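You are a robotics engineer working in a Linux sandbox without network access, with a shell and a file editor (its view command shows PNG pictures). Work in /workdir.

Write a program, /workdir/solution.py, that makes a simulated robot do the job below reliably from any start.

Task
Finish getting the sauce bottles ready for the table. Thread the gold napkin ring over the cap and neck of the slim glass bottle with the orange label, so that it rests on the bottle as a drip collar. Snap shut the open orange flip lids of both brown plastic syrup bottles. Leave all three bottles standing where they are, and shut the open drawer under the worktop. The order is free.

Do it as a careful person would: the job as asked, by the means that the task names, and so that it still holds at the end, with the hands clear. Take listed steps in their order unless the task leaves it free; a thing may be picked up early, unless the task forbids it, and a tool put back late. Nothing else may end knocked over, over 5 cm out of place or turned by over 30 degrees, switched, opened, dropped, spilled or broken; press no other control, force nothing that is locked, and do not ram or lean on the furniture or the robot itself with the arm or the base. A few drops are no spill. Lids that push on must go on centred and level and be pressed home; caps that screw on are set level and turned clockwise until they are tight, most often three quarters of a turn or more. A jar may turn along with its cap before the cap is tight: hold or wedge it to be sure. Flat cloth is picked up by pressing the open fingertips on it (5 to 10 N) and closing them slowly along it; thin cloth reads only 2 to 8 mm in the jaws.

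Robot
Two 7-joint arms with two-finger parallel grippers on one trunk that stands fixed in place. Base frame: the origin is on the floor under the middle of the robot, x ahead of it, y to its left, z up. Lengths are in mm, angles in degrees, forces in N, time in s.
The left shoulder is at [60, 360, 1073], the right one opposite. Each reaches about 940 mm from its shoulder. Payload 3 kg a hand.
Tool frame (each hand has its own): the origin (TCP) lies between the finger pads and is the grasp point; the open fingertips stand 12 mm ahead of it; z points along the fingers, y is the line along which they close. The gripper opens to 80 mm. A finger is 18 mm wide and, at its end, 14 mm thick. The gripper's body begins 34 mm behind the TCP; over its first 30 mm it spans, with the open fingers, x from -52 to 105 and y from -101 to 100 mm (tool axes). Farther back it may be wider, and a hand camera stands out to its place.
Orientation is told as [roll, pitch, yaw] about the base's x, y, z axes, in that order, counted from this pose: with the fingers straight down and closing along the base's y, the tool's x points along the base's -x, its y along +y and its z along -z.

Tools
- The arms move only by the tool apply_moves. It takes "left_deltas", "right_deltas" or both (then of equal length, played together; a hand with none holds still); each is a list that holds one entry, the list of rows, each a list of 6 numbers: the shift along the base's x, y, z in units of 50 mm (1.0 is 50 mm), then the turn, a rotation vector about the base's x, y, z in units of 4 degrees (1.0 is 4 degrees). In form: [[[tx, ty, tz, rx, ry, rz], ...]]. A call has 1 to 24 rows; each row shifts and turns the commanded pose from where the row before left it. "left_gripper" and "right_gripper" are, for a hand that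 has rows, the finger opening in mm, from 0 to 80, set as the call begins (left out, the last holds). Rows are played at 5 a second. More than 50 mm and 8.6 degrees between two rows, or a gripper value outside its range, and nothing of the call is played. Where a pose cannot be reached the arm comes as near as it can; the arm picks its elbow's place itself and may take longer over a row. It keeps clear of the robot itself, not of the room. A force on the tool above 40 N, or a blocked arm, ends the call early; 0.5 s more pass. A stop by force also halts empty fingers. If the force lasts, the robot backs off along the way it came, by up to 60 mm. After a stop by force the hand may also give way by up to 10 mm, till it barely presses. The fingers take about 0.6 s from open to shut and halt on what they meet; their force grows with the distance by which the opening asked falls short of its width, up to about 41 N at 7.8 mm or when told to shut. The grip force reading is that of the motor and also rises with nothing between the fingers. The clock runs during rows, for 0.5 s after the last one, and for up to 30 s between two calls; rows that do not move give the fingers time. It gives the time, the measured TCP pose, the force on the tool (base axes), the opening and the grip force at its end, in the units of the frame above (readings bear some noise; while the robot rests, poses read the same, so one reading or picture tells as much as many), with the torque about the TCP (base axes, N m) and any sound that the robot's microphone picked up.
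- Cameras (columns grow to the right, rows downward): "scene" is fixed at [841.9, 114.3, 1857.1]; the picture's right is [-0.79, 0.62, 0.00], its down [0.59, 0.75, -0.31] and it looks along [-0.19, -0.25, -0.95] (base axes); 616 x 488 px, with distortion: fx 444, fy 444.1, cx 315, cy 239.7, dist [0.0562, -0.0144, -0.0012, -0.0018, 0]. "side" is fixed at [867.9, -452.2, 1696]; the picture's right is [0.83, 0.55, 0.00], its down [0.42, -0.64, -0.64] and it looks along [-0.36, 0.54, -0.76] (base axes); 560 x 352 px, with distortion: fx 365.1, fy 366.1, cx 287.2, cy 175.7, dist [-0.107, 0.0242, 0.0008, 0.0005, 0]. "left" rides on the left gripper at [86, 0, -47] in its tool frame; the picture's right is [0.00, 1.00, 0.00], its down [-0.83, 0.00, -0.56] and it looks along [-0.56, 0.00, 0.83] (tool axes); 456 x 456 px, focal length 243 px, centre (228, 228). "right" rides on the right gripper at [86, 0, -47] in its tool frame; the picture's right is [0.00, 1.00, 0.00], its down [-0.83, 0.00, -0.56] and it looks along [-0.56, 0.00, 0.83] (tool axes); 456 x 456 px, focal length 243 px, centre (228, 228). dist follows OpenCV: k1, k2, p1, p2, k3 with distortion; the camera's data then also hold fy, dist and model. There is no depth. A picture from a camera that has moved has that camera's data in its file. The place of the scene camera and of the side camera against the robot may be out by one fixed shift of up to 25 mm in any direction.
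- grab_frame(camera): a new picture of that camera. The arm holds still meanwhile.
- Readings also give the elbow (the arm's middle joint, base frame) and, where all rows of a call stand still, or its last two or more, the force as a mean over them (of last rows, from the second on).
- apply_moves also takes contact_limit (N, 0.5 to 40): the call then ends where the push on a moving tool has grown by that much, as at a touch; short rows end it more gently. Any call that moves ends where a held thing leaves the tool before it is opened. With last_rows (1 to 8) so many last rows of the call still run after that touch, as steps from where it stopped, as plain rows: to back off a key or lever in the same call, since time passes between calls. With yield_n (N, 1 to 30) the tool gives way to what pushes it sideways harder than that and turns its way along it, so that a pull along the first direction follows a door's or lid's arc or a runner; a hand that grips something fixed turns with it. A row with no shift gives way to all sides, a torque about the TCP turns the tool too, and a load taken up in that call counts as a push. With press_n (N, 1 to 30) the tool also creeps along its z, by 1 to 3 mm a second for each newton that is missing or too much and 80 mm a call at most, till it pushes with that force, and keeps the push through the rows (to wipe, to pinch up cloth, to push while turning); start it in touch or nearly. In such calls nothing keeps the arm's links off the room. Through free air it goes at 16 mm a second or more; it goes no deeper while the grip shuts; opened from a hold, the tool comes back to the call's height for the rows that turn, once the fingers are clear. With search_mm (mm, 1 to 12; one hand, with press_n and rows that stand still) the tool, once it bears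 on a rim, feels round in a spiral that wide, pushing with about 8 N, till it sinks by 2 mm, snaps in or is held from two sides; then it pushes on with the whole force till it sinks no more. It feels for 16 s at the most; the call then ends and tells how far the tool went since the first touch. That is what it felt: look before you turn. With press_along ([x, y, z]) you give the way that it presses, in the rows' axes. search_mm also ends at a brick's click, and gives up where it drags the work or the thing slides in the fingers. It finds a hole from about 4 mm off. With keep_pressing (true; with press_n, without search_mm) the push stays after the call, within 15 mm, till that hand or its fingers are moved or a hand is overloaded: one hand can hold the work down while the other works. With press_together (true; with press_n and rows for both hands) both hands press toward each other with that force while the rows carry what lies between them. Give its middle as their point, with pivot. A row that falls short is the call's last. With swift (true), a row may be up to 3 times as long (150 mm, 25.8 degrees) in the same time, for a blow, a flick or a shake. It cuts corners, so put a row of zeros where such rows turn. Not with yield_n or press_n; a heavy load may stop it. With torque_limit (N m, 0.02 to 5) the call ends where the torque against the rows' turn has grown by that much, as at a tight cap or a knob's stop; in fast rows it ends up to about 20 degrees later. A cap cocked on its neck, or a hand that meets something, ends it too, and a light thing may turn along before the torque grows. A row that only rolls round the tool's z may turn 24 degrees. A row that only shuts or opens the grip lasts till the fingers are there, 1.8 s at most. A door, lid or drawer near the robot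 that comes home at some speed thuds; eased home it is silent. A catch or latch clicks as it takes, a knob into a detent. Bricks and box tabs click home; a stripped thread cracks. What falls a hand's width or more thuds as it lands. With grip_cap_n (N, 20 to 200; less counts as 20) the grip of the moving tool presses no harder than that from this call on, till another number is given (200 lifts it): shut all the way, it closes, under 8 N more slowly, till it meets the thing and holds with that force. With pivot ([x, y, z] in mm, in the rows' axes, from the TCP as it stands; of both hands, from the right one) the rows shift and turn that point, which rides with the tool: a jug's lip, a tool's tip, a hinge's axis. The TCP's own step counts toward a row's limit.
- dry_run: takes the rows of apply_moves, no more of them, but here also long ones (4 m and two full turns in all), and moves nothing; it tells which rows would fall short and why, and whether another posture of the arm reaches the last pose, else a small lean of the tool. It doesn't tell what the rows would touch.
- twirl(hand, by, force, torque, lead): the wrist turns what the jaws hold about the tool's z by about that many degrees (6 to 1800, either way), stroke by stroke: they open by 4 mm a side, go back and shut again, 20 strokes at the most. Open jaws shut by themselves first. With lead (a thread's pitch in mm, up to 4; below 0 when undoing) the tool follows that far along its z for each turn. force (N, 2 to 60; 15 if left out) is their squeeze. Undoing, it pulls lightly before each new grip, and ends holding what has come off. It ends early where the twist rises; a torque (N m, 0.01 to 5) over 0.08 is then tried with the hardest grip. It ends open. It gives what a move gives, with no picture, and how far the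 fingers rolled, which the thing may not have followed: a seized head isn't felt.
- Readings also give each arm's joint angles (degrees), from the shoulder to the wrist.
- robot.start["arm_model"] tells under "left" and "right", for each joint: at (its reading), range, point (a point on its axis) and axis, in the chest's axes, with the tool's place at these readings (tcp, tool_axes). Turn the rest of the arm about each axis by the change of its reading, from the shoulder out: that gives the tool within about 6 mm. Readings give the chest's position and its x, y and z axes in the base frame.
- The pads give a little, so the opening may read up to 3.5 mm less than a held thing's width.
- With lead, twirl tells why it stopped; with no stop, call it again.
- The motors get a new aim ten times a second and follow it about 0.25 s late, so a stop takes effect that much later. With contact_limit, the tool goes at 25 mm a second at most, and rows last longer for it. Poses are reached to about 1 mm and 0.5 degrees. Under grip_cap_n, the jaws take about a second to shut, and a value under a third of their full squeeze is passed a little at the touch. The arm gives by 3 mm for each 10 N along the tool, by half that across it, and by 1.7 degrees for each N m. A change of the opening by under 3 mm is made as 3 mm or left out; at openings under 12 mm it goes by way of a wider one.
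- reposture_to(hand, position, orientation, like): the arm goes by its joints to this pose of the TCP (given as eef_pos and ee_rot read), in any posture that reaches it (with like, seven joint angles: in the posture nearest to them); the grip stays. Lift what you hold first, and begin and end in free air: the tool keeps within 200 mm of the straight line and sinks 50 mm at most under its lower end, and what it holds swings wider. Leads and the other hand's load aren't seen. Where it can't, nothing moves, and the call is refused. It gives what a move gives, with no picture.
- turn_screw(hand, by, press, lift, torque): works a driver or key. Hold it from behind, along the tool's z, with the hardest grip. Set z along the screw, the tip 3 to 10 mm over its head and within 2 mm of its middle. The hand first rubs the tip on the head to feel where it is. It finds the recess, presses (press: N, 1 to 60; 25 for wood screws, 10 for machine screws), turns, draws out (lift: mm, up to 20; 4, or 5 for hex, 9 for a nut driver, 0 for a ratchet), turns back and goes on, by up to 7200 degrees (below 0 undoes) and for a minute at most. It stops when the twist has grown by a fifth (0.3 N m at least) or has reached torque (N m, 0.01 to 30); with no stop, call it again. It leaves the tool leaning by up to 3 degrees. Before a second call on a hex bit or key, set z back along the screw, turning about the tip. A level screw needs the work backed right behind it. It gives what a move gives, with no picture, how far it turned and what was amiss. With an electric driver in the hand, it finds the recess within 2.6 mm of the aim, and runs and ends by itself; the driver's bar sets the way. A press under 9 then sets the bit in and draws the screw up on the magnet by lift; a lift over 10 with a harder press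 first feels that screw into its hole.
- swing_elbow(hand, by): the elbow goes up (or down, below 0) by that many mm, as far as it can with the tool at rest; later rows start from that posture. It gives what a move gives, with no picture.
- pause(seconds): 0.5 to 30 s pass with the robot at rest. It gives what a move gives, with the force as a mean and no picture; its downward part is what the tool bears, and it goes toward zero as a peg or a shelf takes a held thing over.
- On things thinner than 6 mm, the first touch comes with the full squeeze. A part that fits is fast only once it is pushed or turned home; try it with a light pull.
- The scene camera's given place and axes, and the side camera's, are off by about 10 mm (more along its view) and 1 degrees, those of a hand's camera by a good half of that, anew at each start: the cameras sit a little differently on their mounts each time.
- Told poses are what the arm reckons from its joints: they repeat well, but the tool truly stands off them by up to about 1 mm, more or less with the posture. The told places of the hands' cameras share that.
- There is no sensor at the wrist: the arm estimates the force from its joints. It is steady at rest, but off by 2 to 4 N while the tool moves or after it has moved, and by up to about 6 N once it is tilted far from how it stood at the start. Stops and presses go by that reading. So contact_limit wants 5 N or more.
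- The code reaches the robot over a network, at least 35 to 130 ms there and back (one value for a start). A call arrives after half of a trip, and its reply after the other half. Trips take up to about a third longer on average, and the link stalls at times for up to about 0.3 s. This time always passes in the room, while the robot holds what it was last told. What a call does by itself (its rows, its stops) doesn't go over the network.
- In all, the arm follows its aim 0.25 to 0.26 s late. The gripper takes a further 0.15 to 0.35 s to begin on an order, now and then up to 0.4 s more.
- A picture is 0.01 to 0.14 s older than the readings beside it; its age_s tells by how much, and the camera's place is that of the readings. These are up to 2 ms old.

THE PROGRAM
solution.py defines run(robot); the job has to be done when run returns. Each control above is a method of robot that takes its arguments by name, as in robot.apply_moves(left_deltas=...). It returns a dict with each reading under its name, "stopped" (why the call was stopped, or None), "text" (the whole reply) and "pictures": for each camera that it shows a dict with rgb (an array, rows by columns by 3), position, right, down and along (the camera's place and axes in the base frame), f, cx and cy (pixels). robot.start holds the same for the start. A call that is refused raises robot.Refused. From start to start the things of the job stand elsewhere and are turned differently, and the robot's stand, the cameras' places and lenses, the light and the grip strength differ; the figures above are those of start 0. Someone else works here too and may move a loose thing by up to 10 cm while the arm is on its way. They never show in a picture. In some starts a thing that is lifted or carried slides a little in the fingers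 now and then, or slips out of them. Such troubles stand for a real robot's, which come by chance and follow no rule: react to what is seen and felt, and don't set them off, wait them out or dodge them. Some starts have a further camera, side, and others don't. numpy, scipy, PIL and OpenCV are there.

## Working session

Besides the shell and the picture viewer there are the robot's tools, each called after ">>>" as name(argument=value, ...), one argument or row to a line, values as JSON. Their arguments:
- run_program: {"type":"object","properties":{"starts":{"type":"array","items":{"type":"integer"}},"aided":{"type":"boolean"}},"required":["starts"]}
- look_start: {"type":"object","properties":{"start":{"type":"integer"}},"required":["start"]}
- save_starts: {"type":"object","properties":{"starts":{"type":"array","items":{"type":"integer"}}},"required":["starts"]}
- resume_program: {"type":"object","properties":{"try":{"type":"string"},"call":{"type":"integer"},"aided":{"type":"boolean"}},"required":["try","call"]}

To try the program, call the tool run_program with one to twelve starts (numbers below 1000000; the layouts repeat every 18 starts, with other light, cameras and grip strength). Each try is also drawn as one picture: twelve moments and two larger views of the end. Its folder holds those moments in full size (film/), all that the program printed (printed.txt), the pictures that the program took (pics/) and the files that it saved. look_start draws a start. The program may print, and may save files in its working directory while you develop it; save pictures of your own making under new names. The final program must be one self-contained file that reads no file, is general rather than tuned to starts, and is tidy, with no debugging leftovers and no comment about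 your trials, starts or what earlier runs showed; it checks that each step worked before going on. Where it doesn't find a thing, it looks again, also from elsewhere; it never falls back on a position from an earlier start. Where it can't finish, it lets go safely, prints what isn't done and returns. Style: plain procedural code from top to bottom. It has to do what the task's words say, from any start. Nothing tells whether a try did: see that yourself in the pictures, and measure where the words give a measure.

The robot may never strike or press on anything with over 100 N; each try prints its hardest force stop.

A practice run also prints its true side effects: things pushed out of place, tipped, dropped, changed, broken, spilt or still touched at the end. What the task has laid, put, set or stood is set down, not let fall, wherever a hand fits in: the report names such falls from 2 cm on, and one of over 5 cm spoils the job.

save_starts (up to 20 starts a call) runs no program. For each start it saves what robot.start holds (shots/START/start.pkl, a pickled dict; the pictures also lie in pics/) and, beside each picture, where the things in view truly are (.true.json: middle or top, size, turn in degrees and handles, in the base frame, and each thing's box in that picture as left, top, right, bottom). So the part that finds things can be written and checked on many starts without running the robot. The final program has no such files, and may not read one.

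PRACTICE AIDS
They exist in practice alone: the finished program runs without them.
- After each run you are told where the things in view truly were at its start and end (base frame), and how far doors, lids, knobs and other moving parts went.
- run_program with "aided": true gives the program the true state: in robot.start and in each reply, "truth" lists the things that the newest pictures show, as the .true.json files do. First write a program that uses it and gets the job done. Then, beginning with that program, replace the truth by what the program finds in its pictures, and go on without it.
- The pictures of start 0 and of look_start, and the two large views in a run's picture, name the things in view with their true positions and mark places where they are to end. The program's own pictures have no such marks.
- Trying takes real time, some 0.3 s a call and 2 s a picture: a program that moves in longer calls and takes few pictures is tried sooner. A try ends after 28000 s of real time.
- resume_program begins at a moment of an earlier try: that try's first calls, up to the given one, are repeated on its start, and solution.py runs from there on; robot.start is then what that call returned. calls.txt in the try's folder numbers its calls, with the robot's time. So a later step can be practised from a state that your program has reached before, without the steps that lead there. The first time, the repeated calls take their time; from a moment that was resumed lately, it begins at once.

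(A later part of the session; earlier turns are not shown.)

```bash
cd /workdir; cat dev/p_motion.py; cat dev/p_task.py
```

```text
import itertools

import cv2
import numpy as np
from scipy.optimize import minimize
from scipy.spatial.transform import Rotation

HANDS = ("left", "right")
UP = np.array([0.0, 0.0, 1.0])
FINGERS_DOWN = np.diag([-1.0, 1.0, -1.0])

RING_R, RING_H = 23.0, 28.0
GLASS_H, GLASS_CAP_R, COLLAR_H = 186.0, 14.0, 122.0
SYRUP_H, SYRUP_CAP_R, SYRUP_CAP_H, LID_H = 166.0, 18.5, 14.0, 8.0
# Heights, and the narrow and the wide radius at each.
GLASS_SHAPE = (96, 140, 164, 165, 186), (23, 11, 11, 14, 14), (23, 11, 11, 14, 14)
SYRUP_SHAPE = (105, 130, 150, 176), (23, 19, 19, 19), (36, 27, 19, 19)

# In tool axes: middle, half size, rounding.
HAND_BLOCKS = [(0, 0, -70, 18, 101, 35, 0), (0, 0, -89, 27, 45, 23, 0), (-35, 0, -64, 17, 16, 18, 0),
               (90, 0, -67, 15, 14, 17, 0), (50, 0, -82, 30, 5, 16, 0), (0, 0, -128, 24, 90, 24, 0),
               (0, 0, -135, 44, 18, 23, 0), (0, 0, -135, 35, 35, 23, 0), (0, 0, -205, 0, 0, 50, 47)]
FINGER_BLOCKS = [(7, 1, 9, 7, 11), (12, -15, 10, 8, 5), (17, -28, 11, 9, 8)]
# Share of the way from wrist to elbow, offset toward the other arm, radius.
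FOREARM_BALLS = [(0, 0, 56), (0, 75, 58), (0.2, 80, 52), (0.4, 60, 52), (0.6, 10, 66), (0.8, 0, 70), (1, 0, 90)]

# Ways to take the ring: tilt of the fingers, and how far the TCP stands behind and above its middle.
GRASPS = (45, 4, 7), (50, 3, 7), (40, 6, 8), (36, 6, 8), (36, 6, 12), (55, 6, 8), (58, 8, 8)
RING_OPENING = 62
# In tool axes: the palm's edge, the face of the shut fingers, and the middle of an open pad as its camera sees it.
PALM_EDGE = np.array([17.0, 0.0, -37.0])
FINGER_FACE = np.array([-9.0, 0.0, 6.0])
PAD_MIDDLE = np.array([2.2, 44.6, 0.6])

# Least and most hue (degrees) and saturation, once the picture's colour cast is taken out.
COLOURS = dict(amber=((26.5, 0.71), (36.5, 1)), coral=((15, 0.65), (26, 1)), gold=((33, 0.3), (50, 0.8)))
GRAIN, WINDOW = 0.6, 240      # mm a pixel, and pixels a side, of the cut-out in which an outline is fitted
OUTLINE_COST, GOOD_MATCH = 0.3, 0.5     # shares of a perfect match: what any outline costs, and what is believed

now = {}      # the latest readings
arms = {}     # each arm's joints, rest pose and camera correction
room = {}     # what has been found


class Trouble(Exception):
    """A step did not work."""


def turn(axes, degrees):
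    return Rotation.from_euler(axes, degrees, degrees=True).as_matrix()


def level(degrees):
    return np.array([np.cos(np.radians(degrees)), np.sin(np.radians(degrees)), 0.0])


def bearing(vector):
    return np.degrees(np.arctan2(vector[1], vector[0]))


def wrap(degrees):
    return (degrees + 180) % 360 - 180


def apart(a, b):
    return float(np.hypot(a[0] - b[0], a[1] - b[1]))


def unit(vector):
    return vector / np.linalg.norm(vector)


def attitude(heading, tilt, roll=180):
    """Tool axes with the fingers leaning toward heading; roll 180 puts the camera on top."""
    return turn("z", heading) @ turn("y", -tilt) @ turn("z", roll) @ FINGERS_DOWN


def tool(hand):
    return np.array(now[hand + "_eef_pos"], float), turn("xyz", now[hand + "_ee_rot"]) @ FINGERS_DOWN


def read_arm(start, hand):
    model = start["arm_model"][hand]
    chest, axes = np.array(start["chest position"]), np.array(start["chest axes"]).T
    points = np.array(model["point"]) @ axes.T + chest
    directions = np.array(model["axis"]) @ axes.T
    tcp = axes @ model["tcp"] + chest
    facing = bearing(tcp - points[0])
    return dict(at=np.array(model["at"]), range=np.array(model["range"]), points=points, shoulder=points[0],
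                directions=directions / np.linalg.norm(directions, axis=1)[:, None], tcp=tcp,
                axes=axes @ np.array(model["tool_axes"]).T, outward=1 if hand == "left" else -1,
                facing=facing, resting=False, rolled=False)


def forward(hand, joints):
    """TCP, tool axes, and each joint's point and axis at these joint angles."""
    arm = arms[hand]
    steps = Rotation.from_rotvec(arm["directions"] * np.radians(joints - arm["at"])[:, None]).as_matrix()
    rot, shift, points, axes = np.eye(3), np.zeros(3), [], []
    for point, direction, step in zip(arm["points"], arm["directions"], steps):
        points.append(rot @ point + shift)
        axes.append(rot @ direction)
        shift, rot = shift + rot @ (point - step @ point), rot @ step
    return rot @ arm["tcp"] + shift, rot @ arm["axes"], np.array(points), np.array(axes)


def posture(hand, pos, rot, joints=None):
    """Joint angles for a pose, near the given ones or with the elbow up; None if out of reach."""
    arm = arms[hand]
    low, high = arm["range"][:, 0] + 4, arm["range"][:, 1] - 4
    low[3] = 29
    if joints is None:
        radial = bearing(pos - arm["shoulder"])
        roll = arm["outward"] * wrap(bearing(rot[:, 1]) - 90 - radial)
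        joints = np.array([-arm["outward"] * radial, 15, 0, 105, 0, 45, (roll - 119) % 360 - 241])
    joints = np.clip(joints, low, high)
    miss = np.inf
    for count in range(60):
        p, r, points, axes = forward(hand, joints)
        error = np.r_[pos - p, 200 * Rotation.from_matrix(rot @ r.T).as_rotvec()]
        before, miss = miss, np.linalg.norm(error)
        if miss < 0.5:
            return joints
        if count > 10 and abs(before - miss) < 0.01 * miss:
            break
        jacobian = np.vstack([np.cross(axes, p - points).T, 200 * axes.T])
        damping = (1 + min(8 * miss, 200)) * np.eye(6)
        for _ in range(2):
            step = np.degrees(jacobian.T @ np.linalg.solve(jacobian @ jacobian.T + damping, error))
            jacobian[:, ((joints <= low) & (step < 0)) | ((joints >= high) & (step > 0))] = 0
        joints = np.clip(joints + step * min(1, 20 / max(np.abs(step).max(), 1e-9)), low, high)
    return None


def elbow_swing(hand, joints):
    """How far the elbow stands outward of the upright plane through shoulder and wrist."""
    points = forward(hand, joints)[2]
    return arms[hand]["outward"] * (points[3] - points[0]) @ level(bearing(points[5] - points[0]) + 90)


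def cramped(hand, joints):
    """True near a joint's end or with the elbow far out of line, where the arm may not follow a plan."""
    limits = arms[hand]["range"]
    margins = np.minimum(joints - limits[:, 0], limits[:, 1] - joints)
    return margins[:6].min() < 9 or abs(elbow_swing(hand, joints)) > 80


def disc(radius=1.0, count=24):
    angles = np.arange(count) * 2 * np.pi / count
    return radius * np.c_[np.cos(angles), np.sin(angles), 0 * angles]


def drum(radius, low, high):
    return np.vstack([disc(radius) + low * UP, disc(radius) + high * UP])


def lid_parts(angle):
    """A flip lid and its tab, opened by the angle, from the top of its cap; the hinge lies toward +x."""
    hinge = np.array([SYRUP_CAP_R, 0, 0])
    parts = drum(SYRUP_CAP_R, 0, LID_H), drum(6, 0, 3) - (17, 0, 0)
    return [(points - hinge) @ turn("y", angle).T + hinge + UP for points in parts]


def obstacles(without=None):
    """Points on the skins of the bottles."""
    points = [np.zeros((0, 3))]
    for bottle in room["bottles"]:
        if bottle is without:
            continue
        heights, narrow, wide = SYRUP_SHAPE if "lid" in bottle else GLASS_SHAPE
        foot, axes = np.r_[bottle["pos"][:2], room["top"]], turn("z", bottle.get("hinge", 0))
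        for z in np.arange(heights[-1], 0, -7):
            radii = [np.interp(z, heights, narrow), np.interp(z, heights, wide), 0]
            points.append((disc() * radii + z * UP) @ axes.T + foot)
        points.append(disc(8, 8) + foot + heights[-1] * UP)
        if bottle.get("lid", 0) > 20:
            points.append(np.vstack(lid_parts(bottle["lid"])) @ axes.T + bottle["pos"])
    return np.vstack(points)


def clearance(hand, joints, opening, points, load=0):
    """The least gap from the hand, a ball of radius load in it, and the forearm to the points and the worktop."""
    pos, rot, origins, axes = forward(hand, joints)
    fingers = [(0, side * (opening / 2 + y), z, *size, 0) for side in (-1, 1) for y, z, *size in FINGER_BLOCKS]
    wrist, forearm, inner = origins[5], origins[3] - origins[5], -arms[hand]["outward"] * axes[5]
    links = np.array([[*(wrist + along * forearm + side * inner), r] for along, side, r in FOREARM_BALLS])
    balls = np.c_[(links[:, :3] - pos) @ rot, np.zeros((len(links), 3)), links[:, 3]]
    shapes = np.vstack([HAND_BLOCKS, fingers, balls, (0, 0, 6, 0, 0, 0, load)])
    near = (points[(points[:, 2] > pos[2] - 45) & (np.linalg.norm(points - pos, axis=1) < 550)] - pos) @ rot
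    outside = np.maximum(np.abs(near[:, None] - shapes[:, :3]) - shapes[:, 3:6], 0)
    gaps = np.sqrt(np.einsum("ijk,ijk->ij", outside, outside)) - shapes[:, 6]
    return min(gaps.min(initial=1e3), (links[:, 2] - links[:, 3]).min() - room["top"] + 15)


def travel_height():
    return room["top"] + GLASS_H + 70


def within_reach(hand, pos, rot):
    """The position, drawn back toward the shoulder as far as the arm needs."""
    pos = np.array(pos, float)
    for _ in range(40):
        if posture(hand, pos, rot) is not None:
            break
        pos -= 12 * level(bearing(pos - arms[hand]["shoulder"]))
    return pos


def risk(gap):
    return 1200 / (min(gap, 25) + 2) - 1200 / 27


def choose(options, opening, points):
    """The best of the options (hand, rot, path and their cost), counting in tight gaps and a swung elbow."""
    best = None
    for option in sorted(options, key=lambda o: o["cost"]):
        hand, rot, path = option["hand"], option["rot"], option["path"]
        if best is not None and option["cost"] >= best["cost"]:
            break
        if max(np.linalg.norm(p - arms[hand]["shoulder"]) for p in path) > 945:
            continue
        joints, gap, swing = None, 1e3, 0
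        for pos in path:
            joints = posture(hand, pos, rot, joints)
            if joints is None or cramped(hand, joints):
                break
            gap = min(gap, clearance(hand, joints, opening, points))
            swing = max(swing, abs(elbow_swing(hand, joints)))
        else:
            cost = option["cost"] + risk(gap) + swing / 2
            if gap > 1.5 and (best is None or cost < best["cost"]):
                best = dict(option, gap=gap, joints=joints, cost=cost)
    return best


def stances(hand, pos, tilts):
    """Ways to stand the hand, camera on top, at a place: straight out from the shoulder is the cheapest."""
    arm = arms[hand]
    radial = bearing(pos - arm["shoulder"])
    for tilt in tilts:
        for swing in range(-20, 71, 4):
            heading = radial + arm["outward"] * swing
            if abs(wrap(heading - room["inward"])) < 75:
                cost = abs(swing - 4) + 2 * abs(tilt - tilts[0])
                yield dict(hand=hand, heading=heading, tilt=tilt, rot=attitude(heading, tilt), cost=cost)


def note(reply):
    now.update(reply)
    now["stopped"] = reply["stopped"]
    now["clicked"] = any(line.startswith("heard") and "click" in line for line in reply["text"].split("\n"))


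def legs(hand, poses):
    """The shift and the turn that lead from the tool's pose to each of the poses in turn."""
    pos, rot = tool(hand)
    for next_pos, next_rot in poses:
        yield next_pos - pos, np.degrees(Rotation.from_matrix(next_rot @ rot.T).as_rotvec())
        pos, rot = next_pos, next_rot


def is_at(hand, pos, rot):
    shift, spin = next(legs(hand, [(pos, rot)]))
    return np.linalg.norm(shift) < 3.5 and np.linalg.norm(spin) < 2.5


def can_follow(robot, hand, poses):
    """Whether the arm, from its present posture, gets through the poses with no joint at its end."""
    rows = [np.r_[shift / 50, spin / 4].tolist() for shift, spin in legs(hand, poses)]
    say('dry', len(rows), len(rows) <= 24 and robot.dry_run(**{hand + "_deltas": [rows]})["text"][:200])
    return len(rows) <= 24 and "fall short" not in robot.dry_run(**{hand + "_deltas": [rows]})["text"]


def follow(robot, hand, poses, step=40, grip=None, **limits):
    """Move the tool along straight lines through the poses; True if nothing stopped it."""
    rows = []
    for shift, spin in legs(hand, poses):
        count = int(np.ceil(max(np.linalg.norm(shift) / step, np.linalg.norm(spin) / 6, 1)))
        rows += [(np.r_[shift / 50, spin / 4] / count).tolist()] * count
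    if grip is not None:
        limits[hand + "_gripper"] = grip
    clicked = False
    for first in range(0, len(rows), 24):
        note(robot.apply_moves(**{hand + "_deltas": [rows[first:first + 24]]}, **limits))
        clicked |= now["clicked"]
        if now["stopped"]:
            break
    now["clicked"] = clicked
    trace(hand, poses[-1][0], limits)
    return not now["stopped"]


def move(robot, hand, pos, rot=None, **options):
    return follow(robot, hand, [(pos, tool(hand)[1] if rot is None else rot)], **options)


def go(robot, hand, pos, rot=None, **options):
    """A move through free air that has to arrive."""
    for _ in range(2):
        if not move(robot, hand, pos, rot, **options):
            raise Trouble("the %s hand met something on its way" % hand)
        if np.linalg.norm(tool(hand)[0] - pos) < 2.5:
            return
    if np.linalg.norm(tool(hand)[0] - pos) > 6:
        raise Trouble("the %s hand fell short of its aim" % hand)


def set_grip(robot, hand, opening, **limits):
    note(robot.apply_moves(**{hand + "_deltas": [[[0] * 6]], hand + "_gripper": opening}, **limits))
    return now[hand + "_gripper_width"]


def swing_to(robot, hand, pos, rot, joints=None):
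    """Go by the joints to a pose in free air."""
    joints = posture(hand, pos, rot) if joints is None else joints
    if joints is None:
        raise Trouble("the %s arm cannot take the pose" % hand)
    angles = Rotation.from_matrix(rot @ FINGERS_DOWN).as_euler("xyz", degrees=True)
    note(robot.reposture_to(hand=hand, position=pos.tolist(), orientation=angles.tolist(), like=joints.tolist()))
    trace(hand, pos, 'swing')


def rise(robot, hand, height):
    pos, rot = tool(hand)
    if pos[2] < height - 5:
        target = within_reach(hand, np.r_[pos[:2], height], rot)
        move(robot, hand, target)


def rest_place(hand):
    return arms[hand]["shoulder"] + 320 * level(arms[hand]["facing"]) + 330 * UP


def rest(robot, hand):
    """Fold the arm away, high and near its shoulder."""
    arm = arms[hand]
    if not arm["resting"]:
        rise(robot, hand, travel_height() + 70)
        swing_to(robot, hand, rest_place(hand), attitude(arm["facing"], 0, 0))
        arm.update(resting=True, rolled=False)


def bring_over(robot, hand, pos, rot, above=0):
    """Put the other arm away and bring this hand over a place, above the bottles."""
    arm = arms[hand]
    rest(robot, HANDS[hand == "left"])
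    rolled = rot[:, 0] @ level(bearing(pos - arm["shoulder"])) > 0
    if rolled != arm["rolled"]:
        rise(robot, hand, travel_height() + 70)
        ready = arm["shoulder"] + 520 * level(arm["facing"]) + 220 * UP
        swing_to(robot, hand, ready, attitude(arm["facing"], 45 * rolled, 180 * rolled))
< truncated lines 352-439 >
...] + 60)
        move(robot, hand, entry, attitude(handle["inward"], 0, 0))


def lowest_edge(rot):
    """From the TCP to the middle of the fingertips' lowest edge."""
    return rot @ np.array([-9 * np.sign(rot[2, 0]), 0, 12])


def sweep_path(bottle, rot):
    """TCP offsets from the cap for folding the lid over: the fingers rise with the lid's tip, so it cannot jam."""
    hinge = level(bottle["hinge"])
    across = rot[:, 1] * np.sign(rot[:, 1] @ hinge)
    points = []
    for angle, beside, below in ((max(bottle["lid"], 110) + 12, 25, 11), (90, 19, 8), (55, 26, 4)):
        angle = np.radians(angle)
        points.append((SYRUP_CAP_R - 40 * np.cos(angle) + beside) * hinge + (40 * np.sin(angle) - below) * UP)
    points += [23 * UP, 9 * across - 16 * hinge + 18 * UP]
    return [point - lowest_edge(rot) for point in points]


def plan_lid(bottle):
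    cap, hinge, options = bottle["pos"], level(bottle["hinge"]), []
    for hand in HANDS:
        for option in stances(hand, cap, (40, 30, 50, 20)):
            path = sweep_path(bottle, option["rot"])
            option["path"] = [cap + offset for offset in path + [path[-1] - 9 * UP]]
            option["cost"] += 150 * (1 - abs(option["rot"][:, 1] @ hinge)) + apart(cap, arms[hand]["shoulder"]) / 10
            option["cost"] += 4 * option["tilt"] * max(0, level(option["heading"]) @ hinge - 0.3)
            options.append(option)
    plan = choose(options, 0, obstacles(without=bottle))
    if plan is None:
        raise Trouble("no hand can get at it")
    back, start = level(plan["heading"]), sweep_path(bottle, plan["rot"])[0]
    plan["views"] = [(-45 * back - 35 * hinge + 100 * UP, 0), (start + 8 * hinge + 25 * UP, 0)]
    say('lid plan', plan["hand"], plan["heading"], plan["tilt"], plan["gap"], plan["joints"])
    return plan


def press_down(robot, hand):
    """Press in small steps till it clicks or bears the firmest push that is wanted, then ease off."""
    free, depth = now[hand + "_wrist_force"][2], 0
    while depth < 54:
        note(robot.apply_moves(**{hand + "_deltas": [[[0, 0, -1.5 / 50, 0, 0, 0]] * 2]}))
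        depth += 3
        if now["clicked"] or now["stopped"] or now[hand + "_wrist_force"][2] - free > 33:
            break
    clicked = now["clicked"]
    say('pressed', depth, clicked, now[hand + "_wrist_force"], now[hand + "_eef_pos"], now["stopped"])
    note(robot.apply_moves(**{hand + "_deltas": [[[0, 0, (depth + 12) / 300, 0, 0, 0]] * 6]}))
    return clicked


def shut_lid(robot, bottle):
    for _ in range(3):
        plan = close_in(robot, bottle, plan_lid)
        hand, rot = plan["hand"], plan["rot"]
        path = [bottle["pos"] + offset for offset in sweep_path(bottle, rot)]
        folded = (move(robot, hand, path[0], rot, step=8, contact_limit=9)
                  and follow(robot, hand, [(pos, rot) for pos in path[1:]], step=4, contact_limit=12))
        clicked = now["clicked"] or (folded and press_down(robot, hand))
        rise(robot, hand, bottle["pos"][2] + 65)
        view = bottle["pos"] - 45 * level(plan["heading"]) + 75 * UP
        go(robot, hand, within_reach(hand, view, rot), rot)
        if see(robot, hand, bottle) and clicked and bottle["lid"] < 20:
            return
    raise Trouble("it did not snap shut")


def plan_threading(hand, tilt, held, glass):
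    """A stance for lowering the ring, whose middle is at held in tool axes, over the glass bottle."""
    cap, options = glass["pos"], []
    for stance in stances(hand, cap, (tilt, tilt + 3, tilt + 5)):
        to_ring = stance["rot"] @ held
        if (to_ring - stance["rot"] @ PALM_EDGE) @ level(stance["heading"]) < GLASS_CAP_R + 2:
            continue    # the palm would not pass the cap
        for short in (1, 8, 16):
            path = [cap + height * UP - to_ring for height in (RING_H / 2 + 6, COLLAR_H - GLASS_H + short)]
            options.append(dict(stance, path=path, short=short, cost=stance["cost"] + 3 * short))
    return choose(options, 60, obstacles(without=glass))


def plan_upright_pick(ring, glass):
    options = []
    for hand in HANDS:
        for tilt, ahead, above in GRASPS:
            grasp = np.array([-ahead, 0, above])
            threading = plan_threading(hand, tilt, -attitude(0, tilt).T @ grasp, glass)
            for option in stances(hand, ring["pos"], (tilt,)) if threading else ():
                option["grasp"] = turn("z", option["heading"]) @ grasp
                option["path"] = [ring["pos"] + option["grasp"] + height * UP for height in (190, 90, 0)]
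                option["cost"] += 2 * abs(tilt - 45) + 5 * (above - 7) + threading["cost"]
                option["cost"] += max(0, apart(glass["pos"], arms[hand]["shoulder"]) - 850) / 2
                options.append(dict(option, threading=threading))
    return choose(options, RING_OPENING, obstacles())


def plan_lying_pick(ring):
    """A steep grasp across a ring that lies on its side, and a pose that tips it onto an end."""
    options = []
    for hand, tilt in itertools.product(HANDS, (0, 10, -10)):
        path = [ring["pos"] + height * UP for height in (190, 90, RING_R - RING_H / 2 + 2)]
        tipped = choose([dict(s, path=path) for s in stances(hand, ring["pos"], (tilt + 50, tilt + 44))],
                        RING_OPENING, obstacles())
        for heading in (ring["axis"], ring["axis"] + 180) if tipped else ():
            cost = tipped["cost"] + abs(tilt) + abs(wrap(heading - tipped["heading"]))
            options.append(dict(hand=hand, heading=heading, tilt=tilt, rot=attitude(heading, tilt), path=path,
                                grasp=path[-1] - ring["pos"], put=(path[-1], tipped["rot"]), cost=cost))
    return choose(options, RING_OPENING, obstacles())


def plan_shift(ring, glass):
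    """A steep grasp of a ring that stands too awkwardly for threading, and a better place to put it."""
    places = [ring["pos"] + 90 * level(room["inward"] + side) for side in (180, 135, -135, 90, -90)]
    places = [ring["home"]] + [place for place in places if place @ level(room["inward"]) > room["edge"] + 70]
    for place in places:
        if all(apart(place, bottle["pos"]) > 70 for bottle in room["bottles"]):
            path = [pos + height * UP for pos in (ring["pos"], place) for height in (190, 90, 4)]
            options = [dict(stance, path=path, grasp=4 * UP, put=(path[-1], stance["rot"]))
                       for hand in HANDS for stance in stances(hand, ring["pos"], (15, 0, 30, -10, -20))]
            plan = plan_upright_pick(dict(pos=place), glass) and choose(options, RING_OPENING, obstacles())
            if plan:
                return plan
    return None


def plan_pick(ring, glass):
    """A grasp of the ring, either for threading it or for putting it down so that it can be taken for that."""
    if ring["axis"] is None:
        plan = plan_upright_pick(ring, glass) or plan_shift(ring, glass)
    else:
        plan = plan_lying_pick(ring)
    if plan is None:
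        raise Trouble("no hand can get at it")
    plan["views"] = [(plan["grasp"] + height * UP, RING_OPENING) for height in (240, 110, 40)]
    say('pick plan', plan["hand"], plan["heading"], plan["tilt"], plan["gap"], plan["joints"], 'th', *[plan.get("threading", {}).get(k) for k in ("heading","tilt","short","gap")])
    return plan


def holds_ring(hand):
    return 2 * RING_R - 10 < now[hand + "_gripper_width"] < 2 * RING_R + 4


def take_ring(robot, plan, ring):
    """Go down round the ring and shut the jaws, unless it is seen to have left its place."""
    hand, aim = plan["hand"], ring["pos"]
    move(robot, hand, aim + plan["grasp"], plan["rot"], step=5, contact_limit=8)
    if is_at(hand, aim + plan["grasp"], plan["rot"]) and (not see(robot, hand, ring) or apart(ring["pos"], aim) < 5):
        set_grip(robot, hand, 0)
    say('grip', now[hand + "_gripper_width"], now[hand + "_gripper_force"])
    return holds_ring(hand)


def low_way(hand, goal, goal_rot):
    """Poses to the goal that keep the ring as low as the bottles allow, so that a slip is but a short fall."""
    pos, rot = tool(hand)
    spin = Rotation.from_matrix(goal_rot @ rot.T).as_rotvec()
    points, way = obstacles(), [(pos + 20 * UP, rot)]
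    last, last_rot = way[0]
    for share in np.linspace(0, 1, int(max(apart(pos, goal) / 18, np.linalg.norm(spin) / 0.08)) + 2):
        place = np.r_[(pos + share * (goal - pos))[:2], last[2]]
        turned = Rotation.from_rotvec(share * spin).as_matrix() @ rot
        while place[2] < travel_height():
            joints = posture(hand, place, turned)
            if joints is not None and not cramped(hand, joints) and clearance(hand, joints, 46, points, 32) > 18:
                break
            place[2] += 15
        if place[2] > last[2]:
            way += [(last, last_rot), (np.r_[last[:2], place[2]], last_rot)]
        last, last_rot = place, turned
    say('way', [int(p[2]) for p, r in way])
    return way + [(last, last_rot), (goal, goal_rot)]


def carry(robot, hand, pos, rot, onward):
    """Take the ring to a pose in a posture that can go on through the onward places; True if it got there."""
    way = low_way(hand, pos, rot)
    if not can_follow(robot, hand, way + [(place, rot) for place in onward]):
        rise(robot, hand, travel_height() + 90)
        swing_to(robot, hand, within_reach(hand, np.r_[pos[:2], travel_height() + 90], rot), rot)
        way = [(within_reach(hand, np.r_[pos[:2], travel_height()], rot), rot), (pos, rot)]
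    return holds_ring(hand) and follow(robot, hand, way, step=20) and is_at(hand, pos, rot)


def set_down(robot, hand, pos, rot):
    """Carry the ring to a pose on the worktop and lower it till it stands."""
    for _ in range(2):
        if holds_ring(hand) and carry(robot, hand, pos + 25 * UP, rot, [pos]):
            move(robot, hand, pos - 3 * UP, rot, step=3, contact_limit=6)
            return


def threading_path(threading, glass, held):
    """Where the TCP is with the ring beside the cap, over the cap, and on the bottle's shoulder."""
    over = glass["pos"] + 36 * UP - threading["rot"] @ held
    return over - 45 * level(threading["heading"]), over, over + (COLLAR_H - GLASS_H - 36 + threading["short"]) * UP


def lower_over_bottle(robot, plan, glass):
    """Carry the held ring to the glass bottle and down over its cap, or till it leaves the jaws."""
    hand, threading = plan["hand"], plan["threading"]
    rot, held = threading["rot"], -plan["rot"].T @ plan["grasp"]
    for count in range(4):
        beside, over, seat = threading_path(threading, glass, held)
        arrived = carry(robot, hand, beside - 10 * count * level(threading["heading"]), rot, [over, seat])
        if arrived:
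            view, held = see_held(robot, hand, held)
            found = sight(view, glass)
        if arrived and found:
            settle(glass, *found[1:])
            _, over, seat = threading_path(threading, glass, held)
            rise(robot, hand, over[2])
            move(robot, hand, over, rot, step=10)
            if holds_ring(hand) and is_at(hand, over, rot) and can_follow(robot, hand, [(seat, rot)]):
                held = see_held(robot, hand, held)[1]
                _, over, seat = threading_path(threading, glass, held)
                move(robot, hand, over - 8 * UP, rot, step=4)
                move(robot, hand, seat, rot, step=4, contact_limit=7)
                if tool(hand)[0][2] - seat[2] + threading["short"] < 30:
                    return
                move(robot, hand, over, rot, step=8)
        if not holds_ring(hand):
            return
    raise Trouble("it does not go over the cap")


def is_on_bottle(robot, plan, glass):
    """Look whether the ring rests round the neck of the glass bottle."""
    hand, heading, rot = plan["hand"], plan["threading"]["heading"], plan["threading"]["rot"]
    collar = glass["pos"] + (COLLAR_H - GLASS_H) * UP
    for back in (50, 110):
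        bring_over(robot, hand, glass["pos"] - back * level(heading), rot)
        match, place, _ = fit(look(robot, hand), UPRIGHT_RING, collar)
        say('collar', round(100 * match), place - collar)
        if match > 0.25 and apart(place, collar) < 8:
            return True
    return False


def thread_ring(robot, ring, glass, views):
    find(robot, ring, views)
    ring["pos"][2] = room["top"] + ring["height"]
    ring.setdefault("home", ring["pos"])
    for _ in range(6):
        plan = close_in(robot, ring, lambda thing: plan_pick(thing, glass))
        hand, taken = plan["hand"], take_ring(robot, plan, ring)
        pick_pose = tool(hand)
        try:
            if taken and "put" in plan:
                set_down(robot, hand, *plan["put"])
            elif taken:
                lower_over_bottle(robot, plan, glass)
        except (Trouble, robot.Refused):
            set_down(robot, hand, *pick_pose)
            raise
        finally:
            set_grip(robot, hand, RING_OPENING)
            move(robot, hand, np.r_[tool(hand)[0][:2], max(tool(hand)[0][2], travel_height() - 40)], step=12)
        if taken and "threading" in plan and is_on_bottle(robot, plan, glass):
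            return
        find_again(robot, ring)
    raise Trouble("it did not get onto the bottle")


def attempt(robot, name, step, *arguments, tries=1):
    """Do a step of the job; if it fails, fold the arms away and try again, or say that it is not done."""
    for count in range(tries):
        try:
            for hand in HANDS if count else ():
                rest(robot, hand)
            step(robot, *arguments)
            return True
        except (Trouble, robot.Refused) as trouble:
            reason = str(trouble)
            say('TROUBLE', name, reason)
    print("Not done: %s (%s)" % (name, reason))
    return False


def run(robot):
    note(robot.start)
    keep(None, robot.start)
    arms.update({hand: read_arm(robot.start, hand) for hand in HANDS})
    left, right = (arms[hand]["tcp"] for hand in HANDS)
    # Until they are measured, the worktop is taken to lie toward the hands, and as high as they allow.
    room.update(inward=bearing(left + right), top=min(left[2], right[2]) - GLASS_H - 70)
    room.update(bottles=[], levels=[], edge=np.inf)
    try:
        views = first_views(robot)
    except (Trouble, robot.Refused) as trouble:
        print("Not done: the whole job (%s)" % trouble)
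        return
    syrups, glass = [dict(SYRUP), dict(SYRUP)], dict(GLASS)
    syrups = [s for s in syrups if attempt(robot, "shutting a syrup bottle's lid", find_bottle, s, views)]
    has_glass = attempt(robot, "threading the napkin ring", find_bottle, glass, views)
    attempt(robot, "shutting the drawer", shut_drawer, dict(HANDLE), views)
    for bottle in syrups:
        attempt(robot, "shutting a syrup bottle's lid", shut_lid, bottle, tries=2)
    if has_glass:
        attempt(robot, "threading the napkin ring", thread_ring, dict(RING), glass, views, tries=2)
    for hand in HANDS:
        attempt(robot, "folding the %s arm away" % hand, rest, hand)
```

```bash
cd /workdir; sed -n 340,354p dev/p_motion.py; echo -------; sed -n 1,75p dev/p_task.py; echo ------; cat dev/p_find.py
```

```text
        arm.update(resting=True, rolled=False)


def bring_over(robot, hand, pos, rot, above=0):
    """Put the other arm away and bring this hand over a place, above the bottles."""
    arm = arms[hand]
    rest(robot, HANDS[hand == "left"])
    rolled = rot[:, 0] @ level(bearing(pos - arm["shoulder"])) > 0
    if rolled != arm["rolled"]:
        rise(robot, hand, travel_height() + 70)
        ready = arm["shoulder"] + 520 * level(arm["facing"]) + 220 * UP
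        swing_to(robot, hand, ready, attitude(arm["facing"], 45 * rolled, 180 * rolled))
    arm.update(resting=False, rolled=rolled)
    rise(robot, hand, travel_height())
    go(robot, hand, within_reach(hand, np.r_[pos[:2], travel_height() + above], rot), rot)
-------


def has_changed(thing, before):
    """Whether a thing stands or lies so differently that a plan made for it no longer holds."""
    if apart(thing["pos"], before["pos"]) > 8 or (thing.get("axis") is None) != (before.get("axis") is None):
        return True
    return (abs(wrap(thing.get("hinge", 0) - before.get("hinge", 0))) > 15
            or abs(wrap(2 * ((thing.get("axis") or 0) - (before.get("axis") or 0)))) > 16)


def close_in(robot, thing, planner):
    """Bring a hand down toward a thing in stages, looking at each; plan anew if it is not as it was thought."""
    for _ in range(6):
        plan, planned = planner(thing), dict(thing)
        hand, rot = plan["hand"], plan["rot"]
        bring_over(robot, hand, thing["pos"] + plan["views"][0][0], rot)
        for number, (offset, opening) in enumerate(plan["views"], 1):
            go(robot, hand, within_reach(hand, thing["pos"] + offset, rot), rot, step=25, grip=opening)
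            if not see(robot, hand, thing) and number > 1:
                find_again(robot, thing)
                break
            if has_changed(thing, planned):
                break
        else:
            return plan
    raise Trouble("it does not stay where it was seen")


def pushing_pose(hand, point, inward):
    """A pose with the face of the shut fingers at the point, leaning as far as the arm does with ease."""
    for tilt in range(36, -1, -3):
        rot = attitude(inward, tilt, 0)
        pos = point - rot @ FINGER_FACE
        joints = posture(hand, pos, rot)
        if joints is not None and joints[3] < 148 and joints[5] > -24 and not cramped(hand, joints):
            break
    return pos, rot


def drawer_hand(handle):
    """The arm that can follow the drawer in, and whose fingers can lean the most at the handle."""
    def awkwardness(hand):
        near, far = (pushing_pose(hand, handle["pos"] + depth * level(handle["inward"]), handle["inward"])
                     for depth in (-20, 160))
        return 100 * (posture(hand, *far) is None) - near[1][2, 2] + apart(handle["pos"], arms[hand]["shoulder"]) / 1e5
    return min(HANDS, key=awkwardness)


def push_drawer(robot, hand, handle):
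    """Push at the handle, each time more firmly, till the drawer clicks or goes no farther; returns how far it went."""
    inward, travel = level(handle["inward"]), -30
    pos, rot = pushing_pose(hand, handle["pos"] + travel * inward, handle["inward"])
    go(robot, hand, pos + 130 * UP, rot, grip=0)
    go(robot, hand, pos + 50 * UP, rot)
    go(robot, hand, pos, rot, step=15, contact_limit=12)
    for limit in (15, 24, 32):
        depths = np.arange(travel + 20, travel + 450, 20)
        poses = [pushing_pose(hand, handle["pos"] + depth * inward, handle["inward"]) for depth in depths]
        follow(robot, hand, poses, step=3, contact_limit=limit)
        pos, rot = tool(hand)
        before, travel = travel, (pos + rot @ FINGER_FACE - handle["pos"]) @ inward
        if now["clicked"] or (limit == 32 and now["stopped"] and travel - before < 4):
            return travel
    raise Trouble("it did not go home")


def shut_drawer(robot, handle, views):
    handle["starts"] = [[(room["inward"] + change,) for change in range(-30, 31, 15)]]
    find(robot, handle, views, look_at_handle)
    room["inward"], inward, first = handle["inward"], level(handle["inward"]), handle["pos"]
    hand, entry = approach_drawer(robot, handle)
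    try:
        travel = push_drawer(robot, hand, handle)
        say('travel', travel)
        go(robot, hand, tool(hand)[0] - 50 * inward)
------


def first_views(robot):
    """Fold both arms away, find where their cameras truly sit, and return all that the cameras have shown."""
    pictures = list(robot.start["pictures"].items())
    for hand in HANDS:
        rest(robot, hand)
        pos, arm = tool(hand)[0], arms[hand]
        for count, (swing, tilt) in enumerate(((-25, 15), (25, 15), (0, 0), (-40, -15), (40, -15), (0, -25))):
            go(robot, hand, pos, attitude(arm["facing"] + swing, tilt, 0), grip=80)
            pictures.append((hand, grab(robot, hand)))
            arm["camera_shift"] = camera_shift(hand, [picture for camera, picture in pictures if camera == hand])
            if count >= 2 and arm["camera_shift"] is not None:
                break
        else:
            raise Trouble("the %s camera does not show its fingers clearly" % hand)
    return [develop(camera, picture) for camera, picture in pictures] + fixed_views(robot)


def fixed_views(robot):
    return [look(robot, camera) for camera in robot.start["pictures"] if camera not in HANDS]


def look_down(robot, thing):
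    """Two views of a place from above the bottles, a little apart."""
    hand = min(HANDS, key=lambda h: apart(thing["pos"], arms[h]["shoulder"]) + 60 * arms[h]["resting"])
    heading, views = bearing(thing["pos"] - arms[hand]["shoulder"]), []
    rot = attitude(heading, 40)
    for side in (-50, 50):
        bring_over(robot, hand, thing["pos"] - 45 * level(heading) + side * level(heading + 90), rot, above=35)
        views.append(look(robot, hand))
    return views


def approach_drawer(robot, handle):
    """Bring a hand down in front of the worktop, where it passes under the other arm; returns it and that place."""
    hand = drawer_hand(handle)
    rest(robot, HANDS[hand == "left"])
    if arms[hand]["rolled"]:
        rest(robot, hand)
    entry = 0.6 * rest_place(hand) + 0.4 * handle["pos"]
    entry[2] = room["top"] + 170
    arms[hand]["resting"] = False
    go(robot, hand, entry, attitude(handle["inward"], 0, 0))
    return hand, entry


def look_at_handle(robot, handle):
    """Two views of the handle from above the level of the worktop."""
    hand, entry = approach_drawer(robot, handle)
    rot, views = attitude(handle["inward"], 0, 0), []
    for side, height in ((50, 120), (-30, 45)):
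        place = handle["pos"] - 30 * level(handle["inward"]) + side * level(handle["inward"] + 90)
        go(robot, hand, within_reach(hand, np.r_[place[:2], room["top"] + height], rot), rot)
        views.append(look(robot, hand))
    go(robot, hand, entry)
    return views


def find(robot, thing, views, inspect=look_down):
    """Inspect each place where the views show something like the thing; failing that, look from other places."""
    lookouts = [known["pos"] for known in [thing] + room["bottles"] if "pos" in known]
    lookouts += [arms[hand]["tcp"] for hand in HANDS]
    tried = []
    while True:
        for place, angles in likely_places(views, thing)[:3]:
            if all(apart(place, other) > 30 for other in tried):
                tried.append(place)
                if not room["levels"]:
                    room["top"] = place[2] - thing["height"]
                settle(thing, place, angles)
                close = inspect(robot, thing)
                views += close
                if measure(close, thing):
                    return
        if not lookouts:
            raise Trouble("it was not found")
        views += look_down(robot, dict(pos=lookouts.pop(0)))


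def find_again(robot, thing):
    """Seek a thing on the worktop that is not to be seen where it was."""
    find(robot, thing, look_down(robot, thing) + fixed_views(robot))
    thing["pos"][2] = room["top"] + thing["height"]


def find_bottle(robot, bottle, views):
    """Find a bottle, and from its height the level of the worktop."""
    find(robot, bottle, views)
    room["bottles"].append(bottle)
    room["levels"].append(bottle["pos"][2] - bottle["height"])
    room["top"] = float(np.median(room["levels"]))
    for known in room["bottles"]:
        known["pos"][2] = room["top"] + known["height"]
    say('top', room["top"], np.array(room["levels"]))
```

```bash
cd /workdir; cat dev/p_see.py; cat dev/p_force.py; ls runs | tail -20
```

```text
def round_brush(size):
    return cv2.getStructuringElement(cv2.MORPH_ELLIPSE, (size, size))


def colour_masks(rgb):
    """Where the picture has each colour, out to where it has faded halfway into its surroundings."""
    greys = rgb[(rgb.min(2) > 40) & (rgb.max(2) < 250)]
    rgb = cv2.GaussianBlur(rgb, (0, 0), 0.8) / np.median(greys / greys.mean(1, keepdims=True), 0)
    hsv, warmth = cv2.cvtColor(rgb, cv2.COLOR_RGB2HSV), rgb[..., 0] - rgb[..., 2]
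    warm = 2 * warmth > cv2.dilate(warmth, round_brush(9)) + cv2.erode(warmth, round_brush(9))
    masks, taken = {}, np.zeros(warm.shape, np.uint8)
    for colour, (low, high) in COLOURS.items():
        core = cv2.inRange(hsv, (*low, 35), (*high, 999)) & ~taken
        if colour != "gold":
            core = cv2.morphologyEx(cv2.medianBlur(core, 3), cv2.MORPH_OPEN, round_brush(5))
            taken |= cv2.dilate(core, round_brush(7))
        grown = core | cv2.dilate(cv2.medianBlur(core, 3), round_brush(5)) * warm
        contours = cv2.findContours(grown, cv2.RETR_EXTERNAL, cv2.CHAIN_APPROX_SIMPLE)[0]
        masks[colour] = cv2.drawContours(np.zeros_like(core), contours, -1, 1, cv2.FILLED)
    return masks


def camera_model(picture):
    """The lens matrix and the camera's axes, as rows."""
    lens = np.array([[picture["f"], 0, picture["cx"]], [0, picture.get("fy", picture["f"]), picture["cy"]], [0, 0, 1]])
    return lens, np.array([picture["right"], picture["down"], picture["along"]])


def crossing(origins, directions, weights=None):
    """The point nearest to the lines."""
    weights = np.ones(len(origins)) if weights is None else weights
    across = [weight * (np.eye(3) - np.outer(unit(d), unit(d))) for d, weight in zip(directions, weights)]
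    return np.linalg.lstsq(np.vstack(across), np.hstack([a @ o for a, o in zip(across, origins)]), rcond=None)[0]


def at_height(origin, direction, height):
    return origin + direction * (height - origin[2]) / min(direction[2], -1e-6)


def camera_shift(hand, pictures):
    """How far a hand's camera sits off its told place, in its own axes, from where it sees the open finger pads.

    The pads are what stays dark before every background; the last picture is of the hand's present pose.
    """
    brightest = cv2.GaussianBlur(np.max([picture["rgb"].max(2) for picture in pictures], 0), (0, 0), 1)
    dark = cv2.morphologyEx(np.uint8(brightest < 0.55 * np.median(brightest)), cv2.MORPH_OPEN, round_brush(7))
    _, _, stats, middles = cv2.connectedComponentsWithStats(dark)
    (lens, axes), (pos, rot) = camera_model(pictures[-1]), tool(hand)
    pads = [axes @ (pos + rot @ (PAD_MIDDLE * (1, side, 1)) - pictures[-1]["position"]) for side in (-1, 1)]
    found = [np.argmin(np.linalg.norm(middles - (lens @ pad / pad[2])[:2], axis=1)) for pad in pads]
    shift = crossing(pads, [np.linalg.solve(lens, [*middles[index], 1]) for index in found])
    offsets = pads - shift
    areas = stats[found, cv2.CC_STAT_AREA] * offsets[:, 2] ** 3 / np.linalg.norm(offsets, axis=1) / lens[0, 0] ** 2
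    say('calib', hand, len(pictures), shift, areas)
    return shift if np.linalg.norm(shift) < 35 and all(230 < area < 325 for area in areas) else None


def develop(camera, picture):
    """A picture as a view: the camera's true place, its projection, and the masks of the colours."""
    lens, axes = camera_model(picture)
    rgb = cv2.undistort(picture["rgb"], lens, np.array(picture.get("dist", np.zeros(5))))
    origin = np.array(picture["position"]) + (arms[camera]["camera_shift"] @ axes if camera in HANDS else 0)
    return dict(colour_masks(np.float32(rgb)), camera=camera, origin=origin, matrix=lens @ axes, focal=picture["f"])


def grab(robot, camera):
    return keep(camera, robot.grab_frame(camera=camera))["pictures"][camera]


def look(robot, camera):
    return develop(camera, grab(robot, camera))


def syrup_shape(hinge, lid):
    """Cap and flip lid as convex parts, from the top of the cap."""
    parts = [drum(SYRUP_CAP_R, -SYRUP_CAP_H, 0)] + lid_parts(np.clip(lid, 0, 150))
    return [part @ turn("z", hinge).T for part in parts]


def glass_shape():
    """The top of the cap; its side looks too pale from above."""
    return [drum(GLASS_CAP_R - 1.2, -5, 0)]


def ring_shape(axis=None):
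    """The ring from its middle as it stands; with a bearing for its axis, as it lies there on its side."""
    points = drum(RING_R, 1.5 - RING_H / 2, RING_H / 2 - 1.5)
    return [points if axis is None else points @ turn("yz", (90, axis)).T + (RING_R - RING_H / 2) * UP]


def handle_shape(inward):
    """A T-bar with its sleeve, stem and rose, from the middle of the bar."""
    across = [part @ turn("xz", (90, inward)).T for part in (drum(6.6, -33, 33), drum(7.6, -10, 10))]
    return across + [part @ turn("yz", (90, inward)).T for part in (drum(6, 0, 30), drum(10, 27, 30))]


# What each thing looks like: the widths of its patch of colour, its height over the worktop and how far that may be
# out, its shape, the names of the shape's angles and groups of values from which they are sought.
SYRUP = dict(colour="amber", widths=(25, 100), height=SYRUP_H, leeway=45, shape=syrup_shape, angles=("hinge", "lid"),
             starts=[[(hinge, lid) for hinge in range(0, 360, 20)] for lid in (110, 60, 0)])
GLASS = dict(colour="coral", widths=(15, 50), height=GLASS_H, leeway=45, shape=glass_shape, angles=(), starts=[[()]])
RING = dict(colour="gold", widths=(30, 75), height=RING_H / 2, leeway=45, shape=ring_shape, angles=("axis",),
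            starts=[[()], [(axis,) for axis in range(0, 180, 20)]])
UPRIGHT_RING = dict(RING, starts=[[()]])
# An open drawer's handle stands out toward the robot, so nearness counts for it.
HANDLE = dict(colour="gold", widths=(45, 95), height=-150, leeway=110, shape=handle_shape, angles=("inward",),
              nearness=1 / 400)


def blobs(view, colour):
    """The ray through each patch of the colour, and the angle that the patch spans."""
    mask = cv2.morphologyEx(view[colour], cv2.MORPH_CLOSE, round_brush(5))
    for contour in cv2.findContours(mask, cv2.RETR_EXTERNAL, cv2.CHAIN_APPROX_NONE)[0]:
        if cv2.contourArea(contour) > 20:
            rays = np.linalg.solve(view["matrix"], np.c_[contour[:, 0], np.ones(len(contour))].T).T
            rays /= np.linalg.norm(rays, axis=1)[:, None]
            yield unit(rays.mean(0)), 2 * np.linalg.norm(rays - rays.mean(0), axis=1).max()


def fit(view, thing, guess, rises=(0,)):
    """Lay the thing's outline on the edges of its colour near the guess; given several rises, at any height.

    Returns how well it matches (0 to 1), its place and its angles.
    """
    origin, distance = view["origin"], np.linalg.norm(guess - view["origin"])
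    along = unit(guess - origin)
    right = unit(np.cross(along, view["matrix"][1]))
    lens = np.array([[distance / GRAIN, 0, WINDOW / 2], [0, distance / GRAIN, WINDOW / 2], [0, 0, 1]])
    matrix = lens @ np.array([right, np.cross(along, right), along])
    mask = cv2.GaussianBlur(np.float32(view[thing["colour"]]), (0, 0), 0.6)
    mask = cv2.warpPerspective(mask, matrix @ np.linalg.inv(view["matrix"]), (WINDOW, WINDOW),
                               borderMode=cv2.BORDER_REPLICATE)
    width = max(3, 2.5 * distance / view["focal"]) / GRAIN
    edges = mask - cv2.GaussianBlur(mask, (0, 0), width)

    def place(values):
        return at_height(origin, np.linalg.solve(matrix, [*values[:2], 1]), values[2])

    def draw(values):
        """The shape's silhouette, and what a perfect match of it would score."""
        image = np.zeros((WINDOW, WINDOW), np.uint8)
        for part in thing["shape"](*values[3:]):
            pixels = (part + place(values) - origin) @ matrix.T
            hull = cv2.convexHull(np.int32(16 * pixels[:, :2] / np.maximum(pixels[:, 2:], 5)))
            cv2.fillConvexPoly(image, hull, 1, shift=4)
        image = np.float32(image)
        return image, max(np.vdot(image, image - cv2.GaussianBlur(image, (0, 0), width)), 1)

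    def misfit(values):
        image, perfect = draw(values)
        return OUTLINE_COST * perfect - np.vdot(edges, image)

    def slide(rise, angles):
        """The best place for the silhouette as it is, and its misfit there."""
        image, perfect = draw(np.r_[WINDOW / 2, WINDOW / 2, guess[2] + rise, angles])
        scores, margin = cv2.filter2D(edges, -1, image, borderType=cv2.BORDER_CONSTANT), WINDOW // 2 - int(30 / GRAIN)
        _, score, _, corner = cv2.minMaxLoc(scores[margin:-margin, margin:-margin])
        return OUTLINE_COST * perfect - score, np.r_[np.add(corner, margin), guess[2] + rise, angles]

    def refine(first):
        steps = np.diag([3, 3, 4 * (len(rises) > 1)] + [10] * (len(first) - 3))
        steps = steps[steps.any(1)]
        simplex = np.vstack([np.zeros(len(steps)), np.eye(len(steps))])
        result = minimize(lambda amounts: misfit(first + amounts @ steps), simplex[0], method="Nelder-Mead",
                          options=dict(initial_simplex=simplex, xatol=0.03, fatol=1))
        return first + result.x @ steps

    known = [thing[name] for name in thing["angles"] if thing.get(name) is not None]
    fits = []
    for group in thing["starts"] + [[known]] * bool(known):
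        slid = sorted((slide(rise, angles) for rise in rises for angles in group), key=lambda s: s[0])
        fits += [refine(first) for _, first in slid[:2]]
    values = min(fits, key=misfit)
    image, perfect = draw(values)
    return np.vdot(edges, image) / perfect, place(values), values[3:]


def is_another(thing, place):
    return any(bottle is not thing and apart(bottle["pos"], place) < 35 for bottle in room["bottles"])


def sight(view, thing, rises=(0,)):
    """The best good fit of the thing, where it is expected or at a patch of its colour near by; else None."""
    guesses, (least, most) = [thing["pos"]], thing["widths"]
    for ray, span in blobs(view, thing["colour"]):
        place = at_height(view["origin"], ray, thing["pos"][2])
        if 15 < apart(place, thing["pos"]) < 160 and least < span * np.linalg.norm(place - view["origin"]) < most:
            guesses.append(place)
    fits = [fit(view, thing, guess, rises) for guess in guesses]
    say('   sight', thing["shape"].__name__[:-6], *[x for f in sorted(fits, key=lambda f: -f[0])[:3] for x in ('|', round(100 * f[0]), f[1], f[2])])
    return max((f for f in fits if f[0] > GOOD_MATCH and not is_another(thing, f[1])), key=lambda f: f[0], default=None)


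def settle(thing, pos, angles):
    """Take over what was seen; a lid that is all but shut does not show where its hinge is."""
    found = dict(itertools.zip_longest(thing["angles"], angles), pos=pos)
    if "hinge" in thing and found["lid"] < 40:
        del found["hinge"]
    thing.update(found)
    check(thing)


def see(robot, hand, thing):
    """Bring the thing's place and angles up to date from one picture; False if it does not show there."""
    found = sight(look(robot, hand), thing)
    if found:
        settle(thing, *found[1:])
    return bool(found)


def measure(views, thing):
    """Place the thing in height too, from views that were taken apart; False unless they all agree on it."""
    fits = [sight(view, thing, rises=range(-45, 46, 15)) for view in views]
    if not all(fits):
        return False
    pos = crossing([view["origin"] for view in views], [f[1] - view["origin"] for f, view in zip(fits, views)])
    if any(np.linalg.norm(np.cross(pos - f[1], unit(f[1] - view["origin"]))) > 5 for f, view in zip(fits, views)):
        return False
    settle(thing, pos, max(fits, key=lambda f: f[0])[2])
    return True


def see_held(robot, hand, held):
    """The view from the hand, and the middle of the ring in its jaws, in tool axes, sought near held."""
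    view, (pos, rot) = look(robot, hand), tool(hand)
    match, place, _ = fit(view, UPRIGHT_RING, pos + rot @ held, rises=range(-24, 9, 4))
    say('   held', round(100 * match), rot.T @ (place - pos), now[hand + "_gripper_width"])
    check(dict(RING, pos=place))
    return view, rot.T @ (place - pos) if match > GOOD_MATCH else held


def spots(views, thing):
    """Places where patches like the thing's line up in several views, each with those views; the surest first."""
    patches = [(index, ray, span) for index, view in enumerate(views) for ray, span in blobs(view, thing["colour"])]
    if not patches:
        return []
    (owners, rays, spans), (least, most) = map(np.array, zip(*patches)), thing["widths"]
    origins = np.array([views[index]["origin"] for index in owners])
    leeway = np.array([16 if views[index]["camera"] in HANDS else 35 for index in owners])
    groups = []
    for pair in map(list, itertools.combinations(range(len(rays)), 2)):
        if owners[pair[0]] != owners[pair[1]] and rays[pair[0]] @ rays[pair[1]] < 0.98:
            offsets = crossing(origins[pair], rays[pair]) - origins
            sizes = spans * np.einsum("ij,ij->i", offsets, rays)
            misses = np.linalg.norm(np.cross(offsets, rays), axis=1) / leeway
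            groups.append((pair, np.exp(-misses ** 2 / 2) * (misses < 2) * (sizes > least) * (sizes < most)))
    places, free = [], np.ones(len(rays))
    while groups := [(pair, votes * free) for pair, votes in groups if (votes * free)[pair].all()]:
        votes = max(groups, key=lambda group: group[1].sum())[1]
        members = np.flatnonzero(votes)
        place = crossing(origins[members], rays[members], (votes / leeway)[members])
        places.append((place, [views[index] for index in set(owners[members])]))
        free[members] = 0
    return places


def likely_places(views, thing):
    """The spots at the thing's height, with its angles there; those that look most like it first."""
    places = []
    for place, seen_in in spots(views, thing):
        off_level = room["levels"] and abs(place[2] - room["top"] - thing["height"]) > thing["leeway"]
        if not off_level and not is_another(thing, place):
            sharpest = sorted(seen_in, key=lambda view: np.linalg.norm(place - view["origin"]) / view["focal"])[:5]
            fits = sorted((fit(view, thing, place) for view in sharpest), key=lambda f: -f[0])[:3]
            score = sum(f[0] for f in fits) - thing.get("nearness", 0) * np.hypot(*place[:2])
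            places.append((score, place, fits[0][2]))
    places.sort(key=lambda p: -p[0])
    say('likely', thing["shape"].__name__[:-6], *[x for f in places for x in ('|', round(100 * f[0]), f[1], f[2])])
    return [p[1:] for p in places]


_upright = plan_upright_pick
def plan_upright_pick(ring, glass):
    room.setdefault("first", ring["pos"].copy())
    if apart(ring["pos"], room["first"]) < 30 and room["inward"] < 20:
        return None
    return _upright(ring, glass)
021_start1008
021_start1009
021_start1010
021_start1011
021_start1013
021_start1016
021_start1021
021_start1024
021_start40013
021_start5006
021_start7771
021_start90011
022_start5006
022_start7771
023_start11
023_start13
023_start2
024_start1009
024_start33
024_start5006
```

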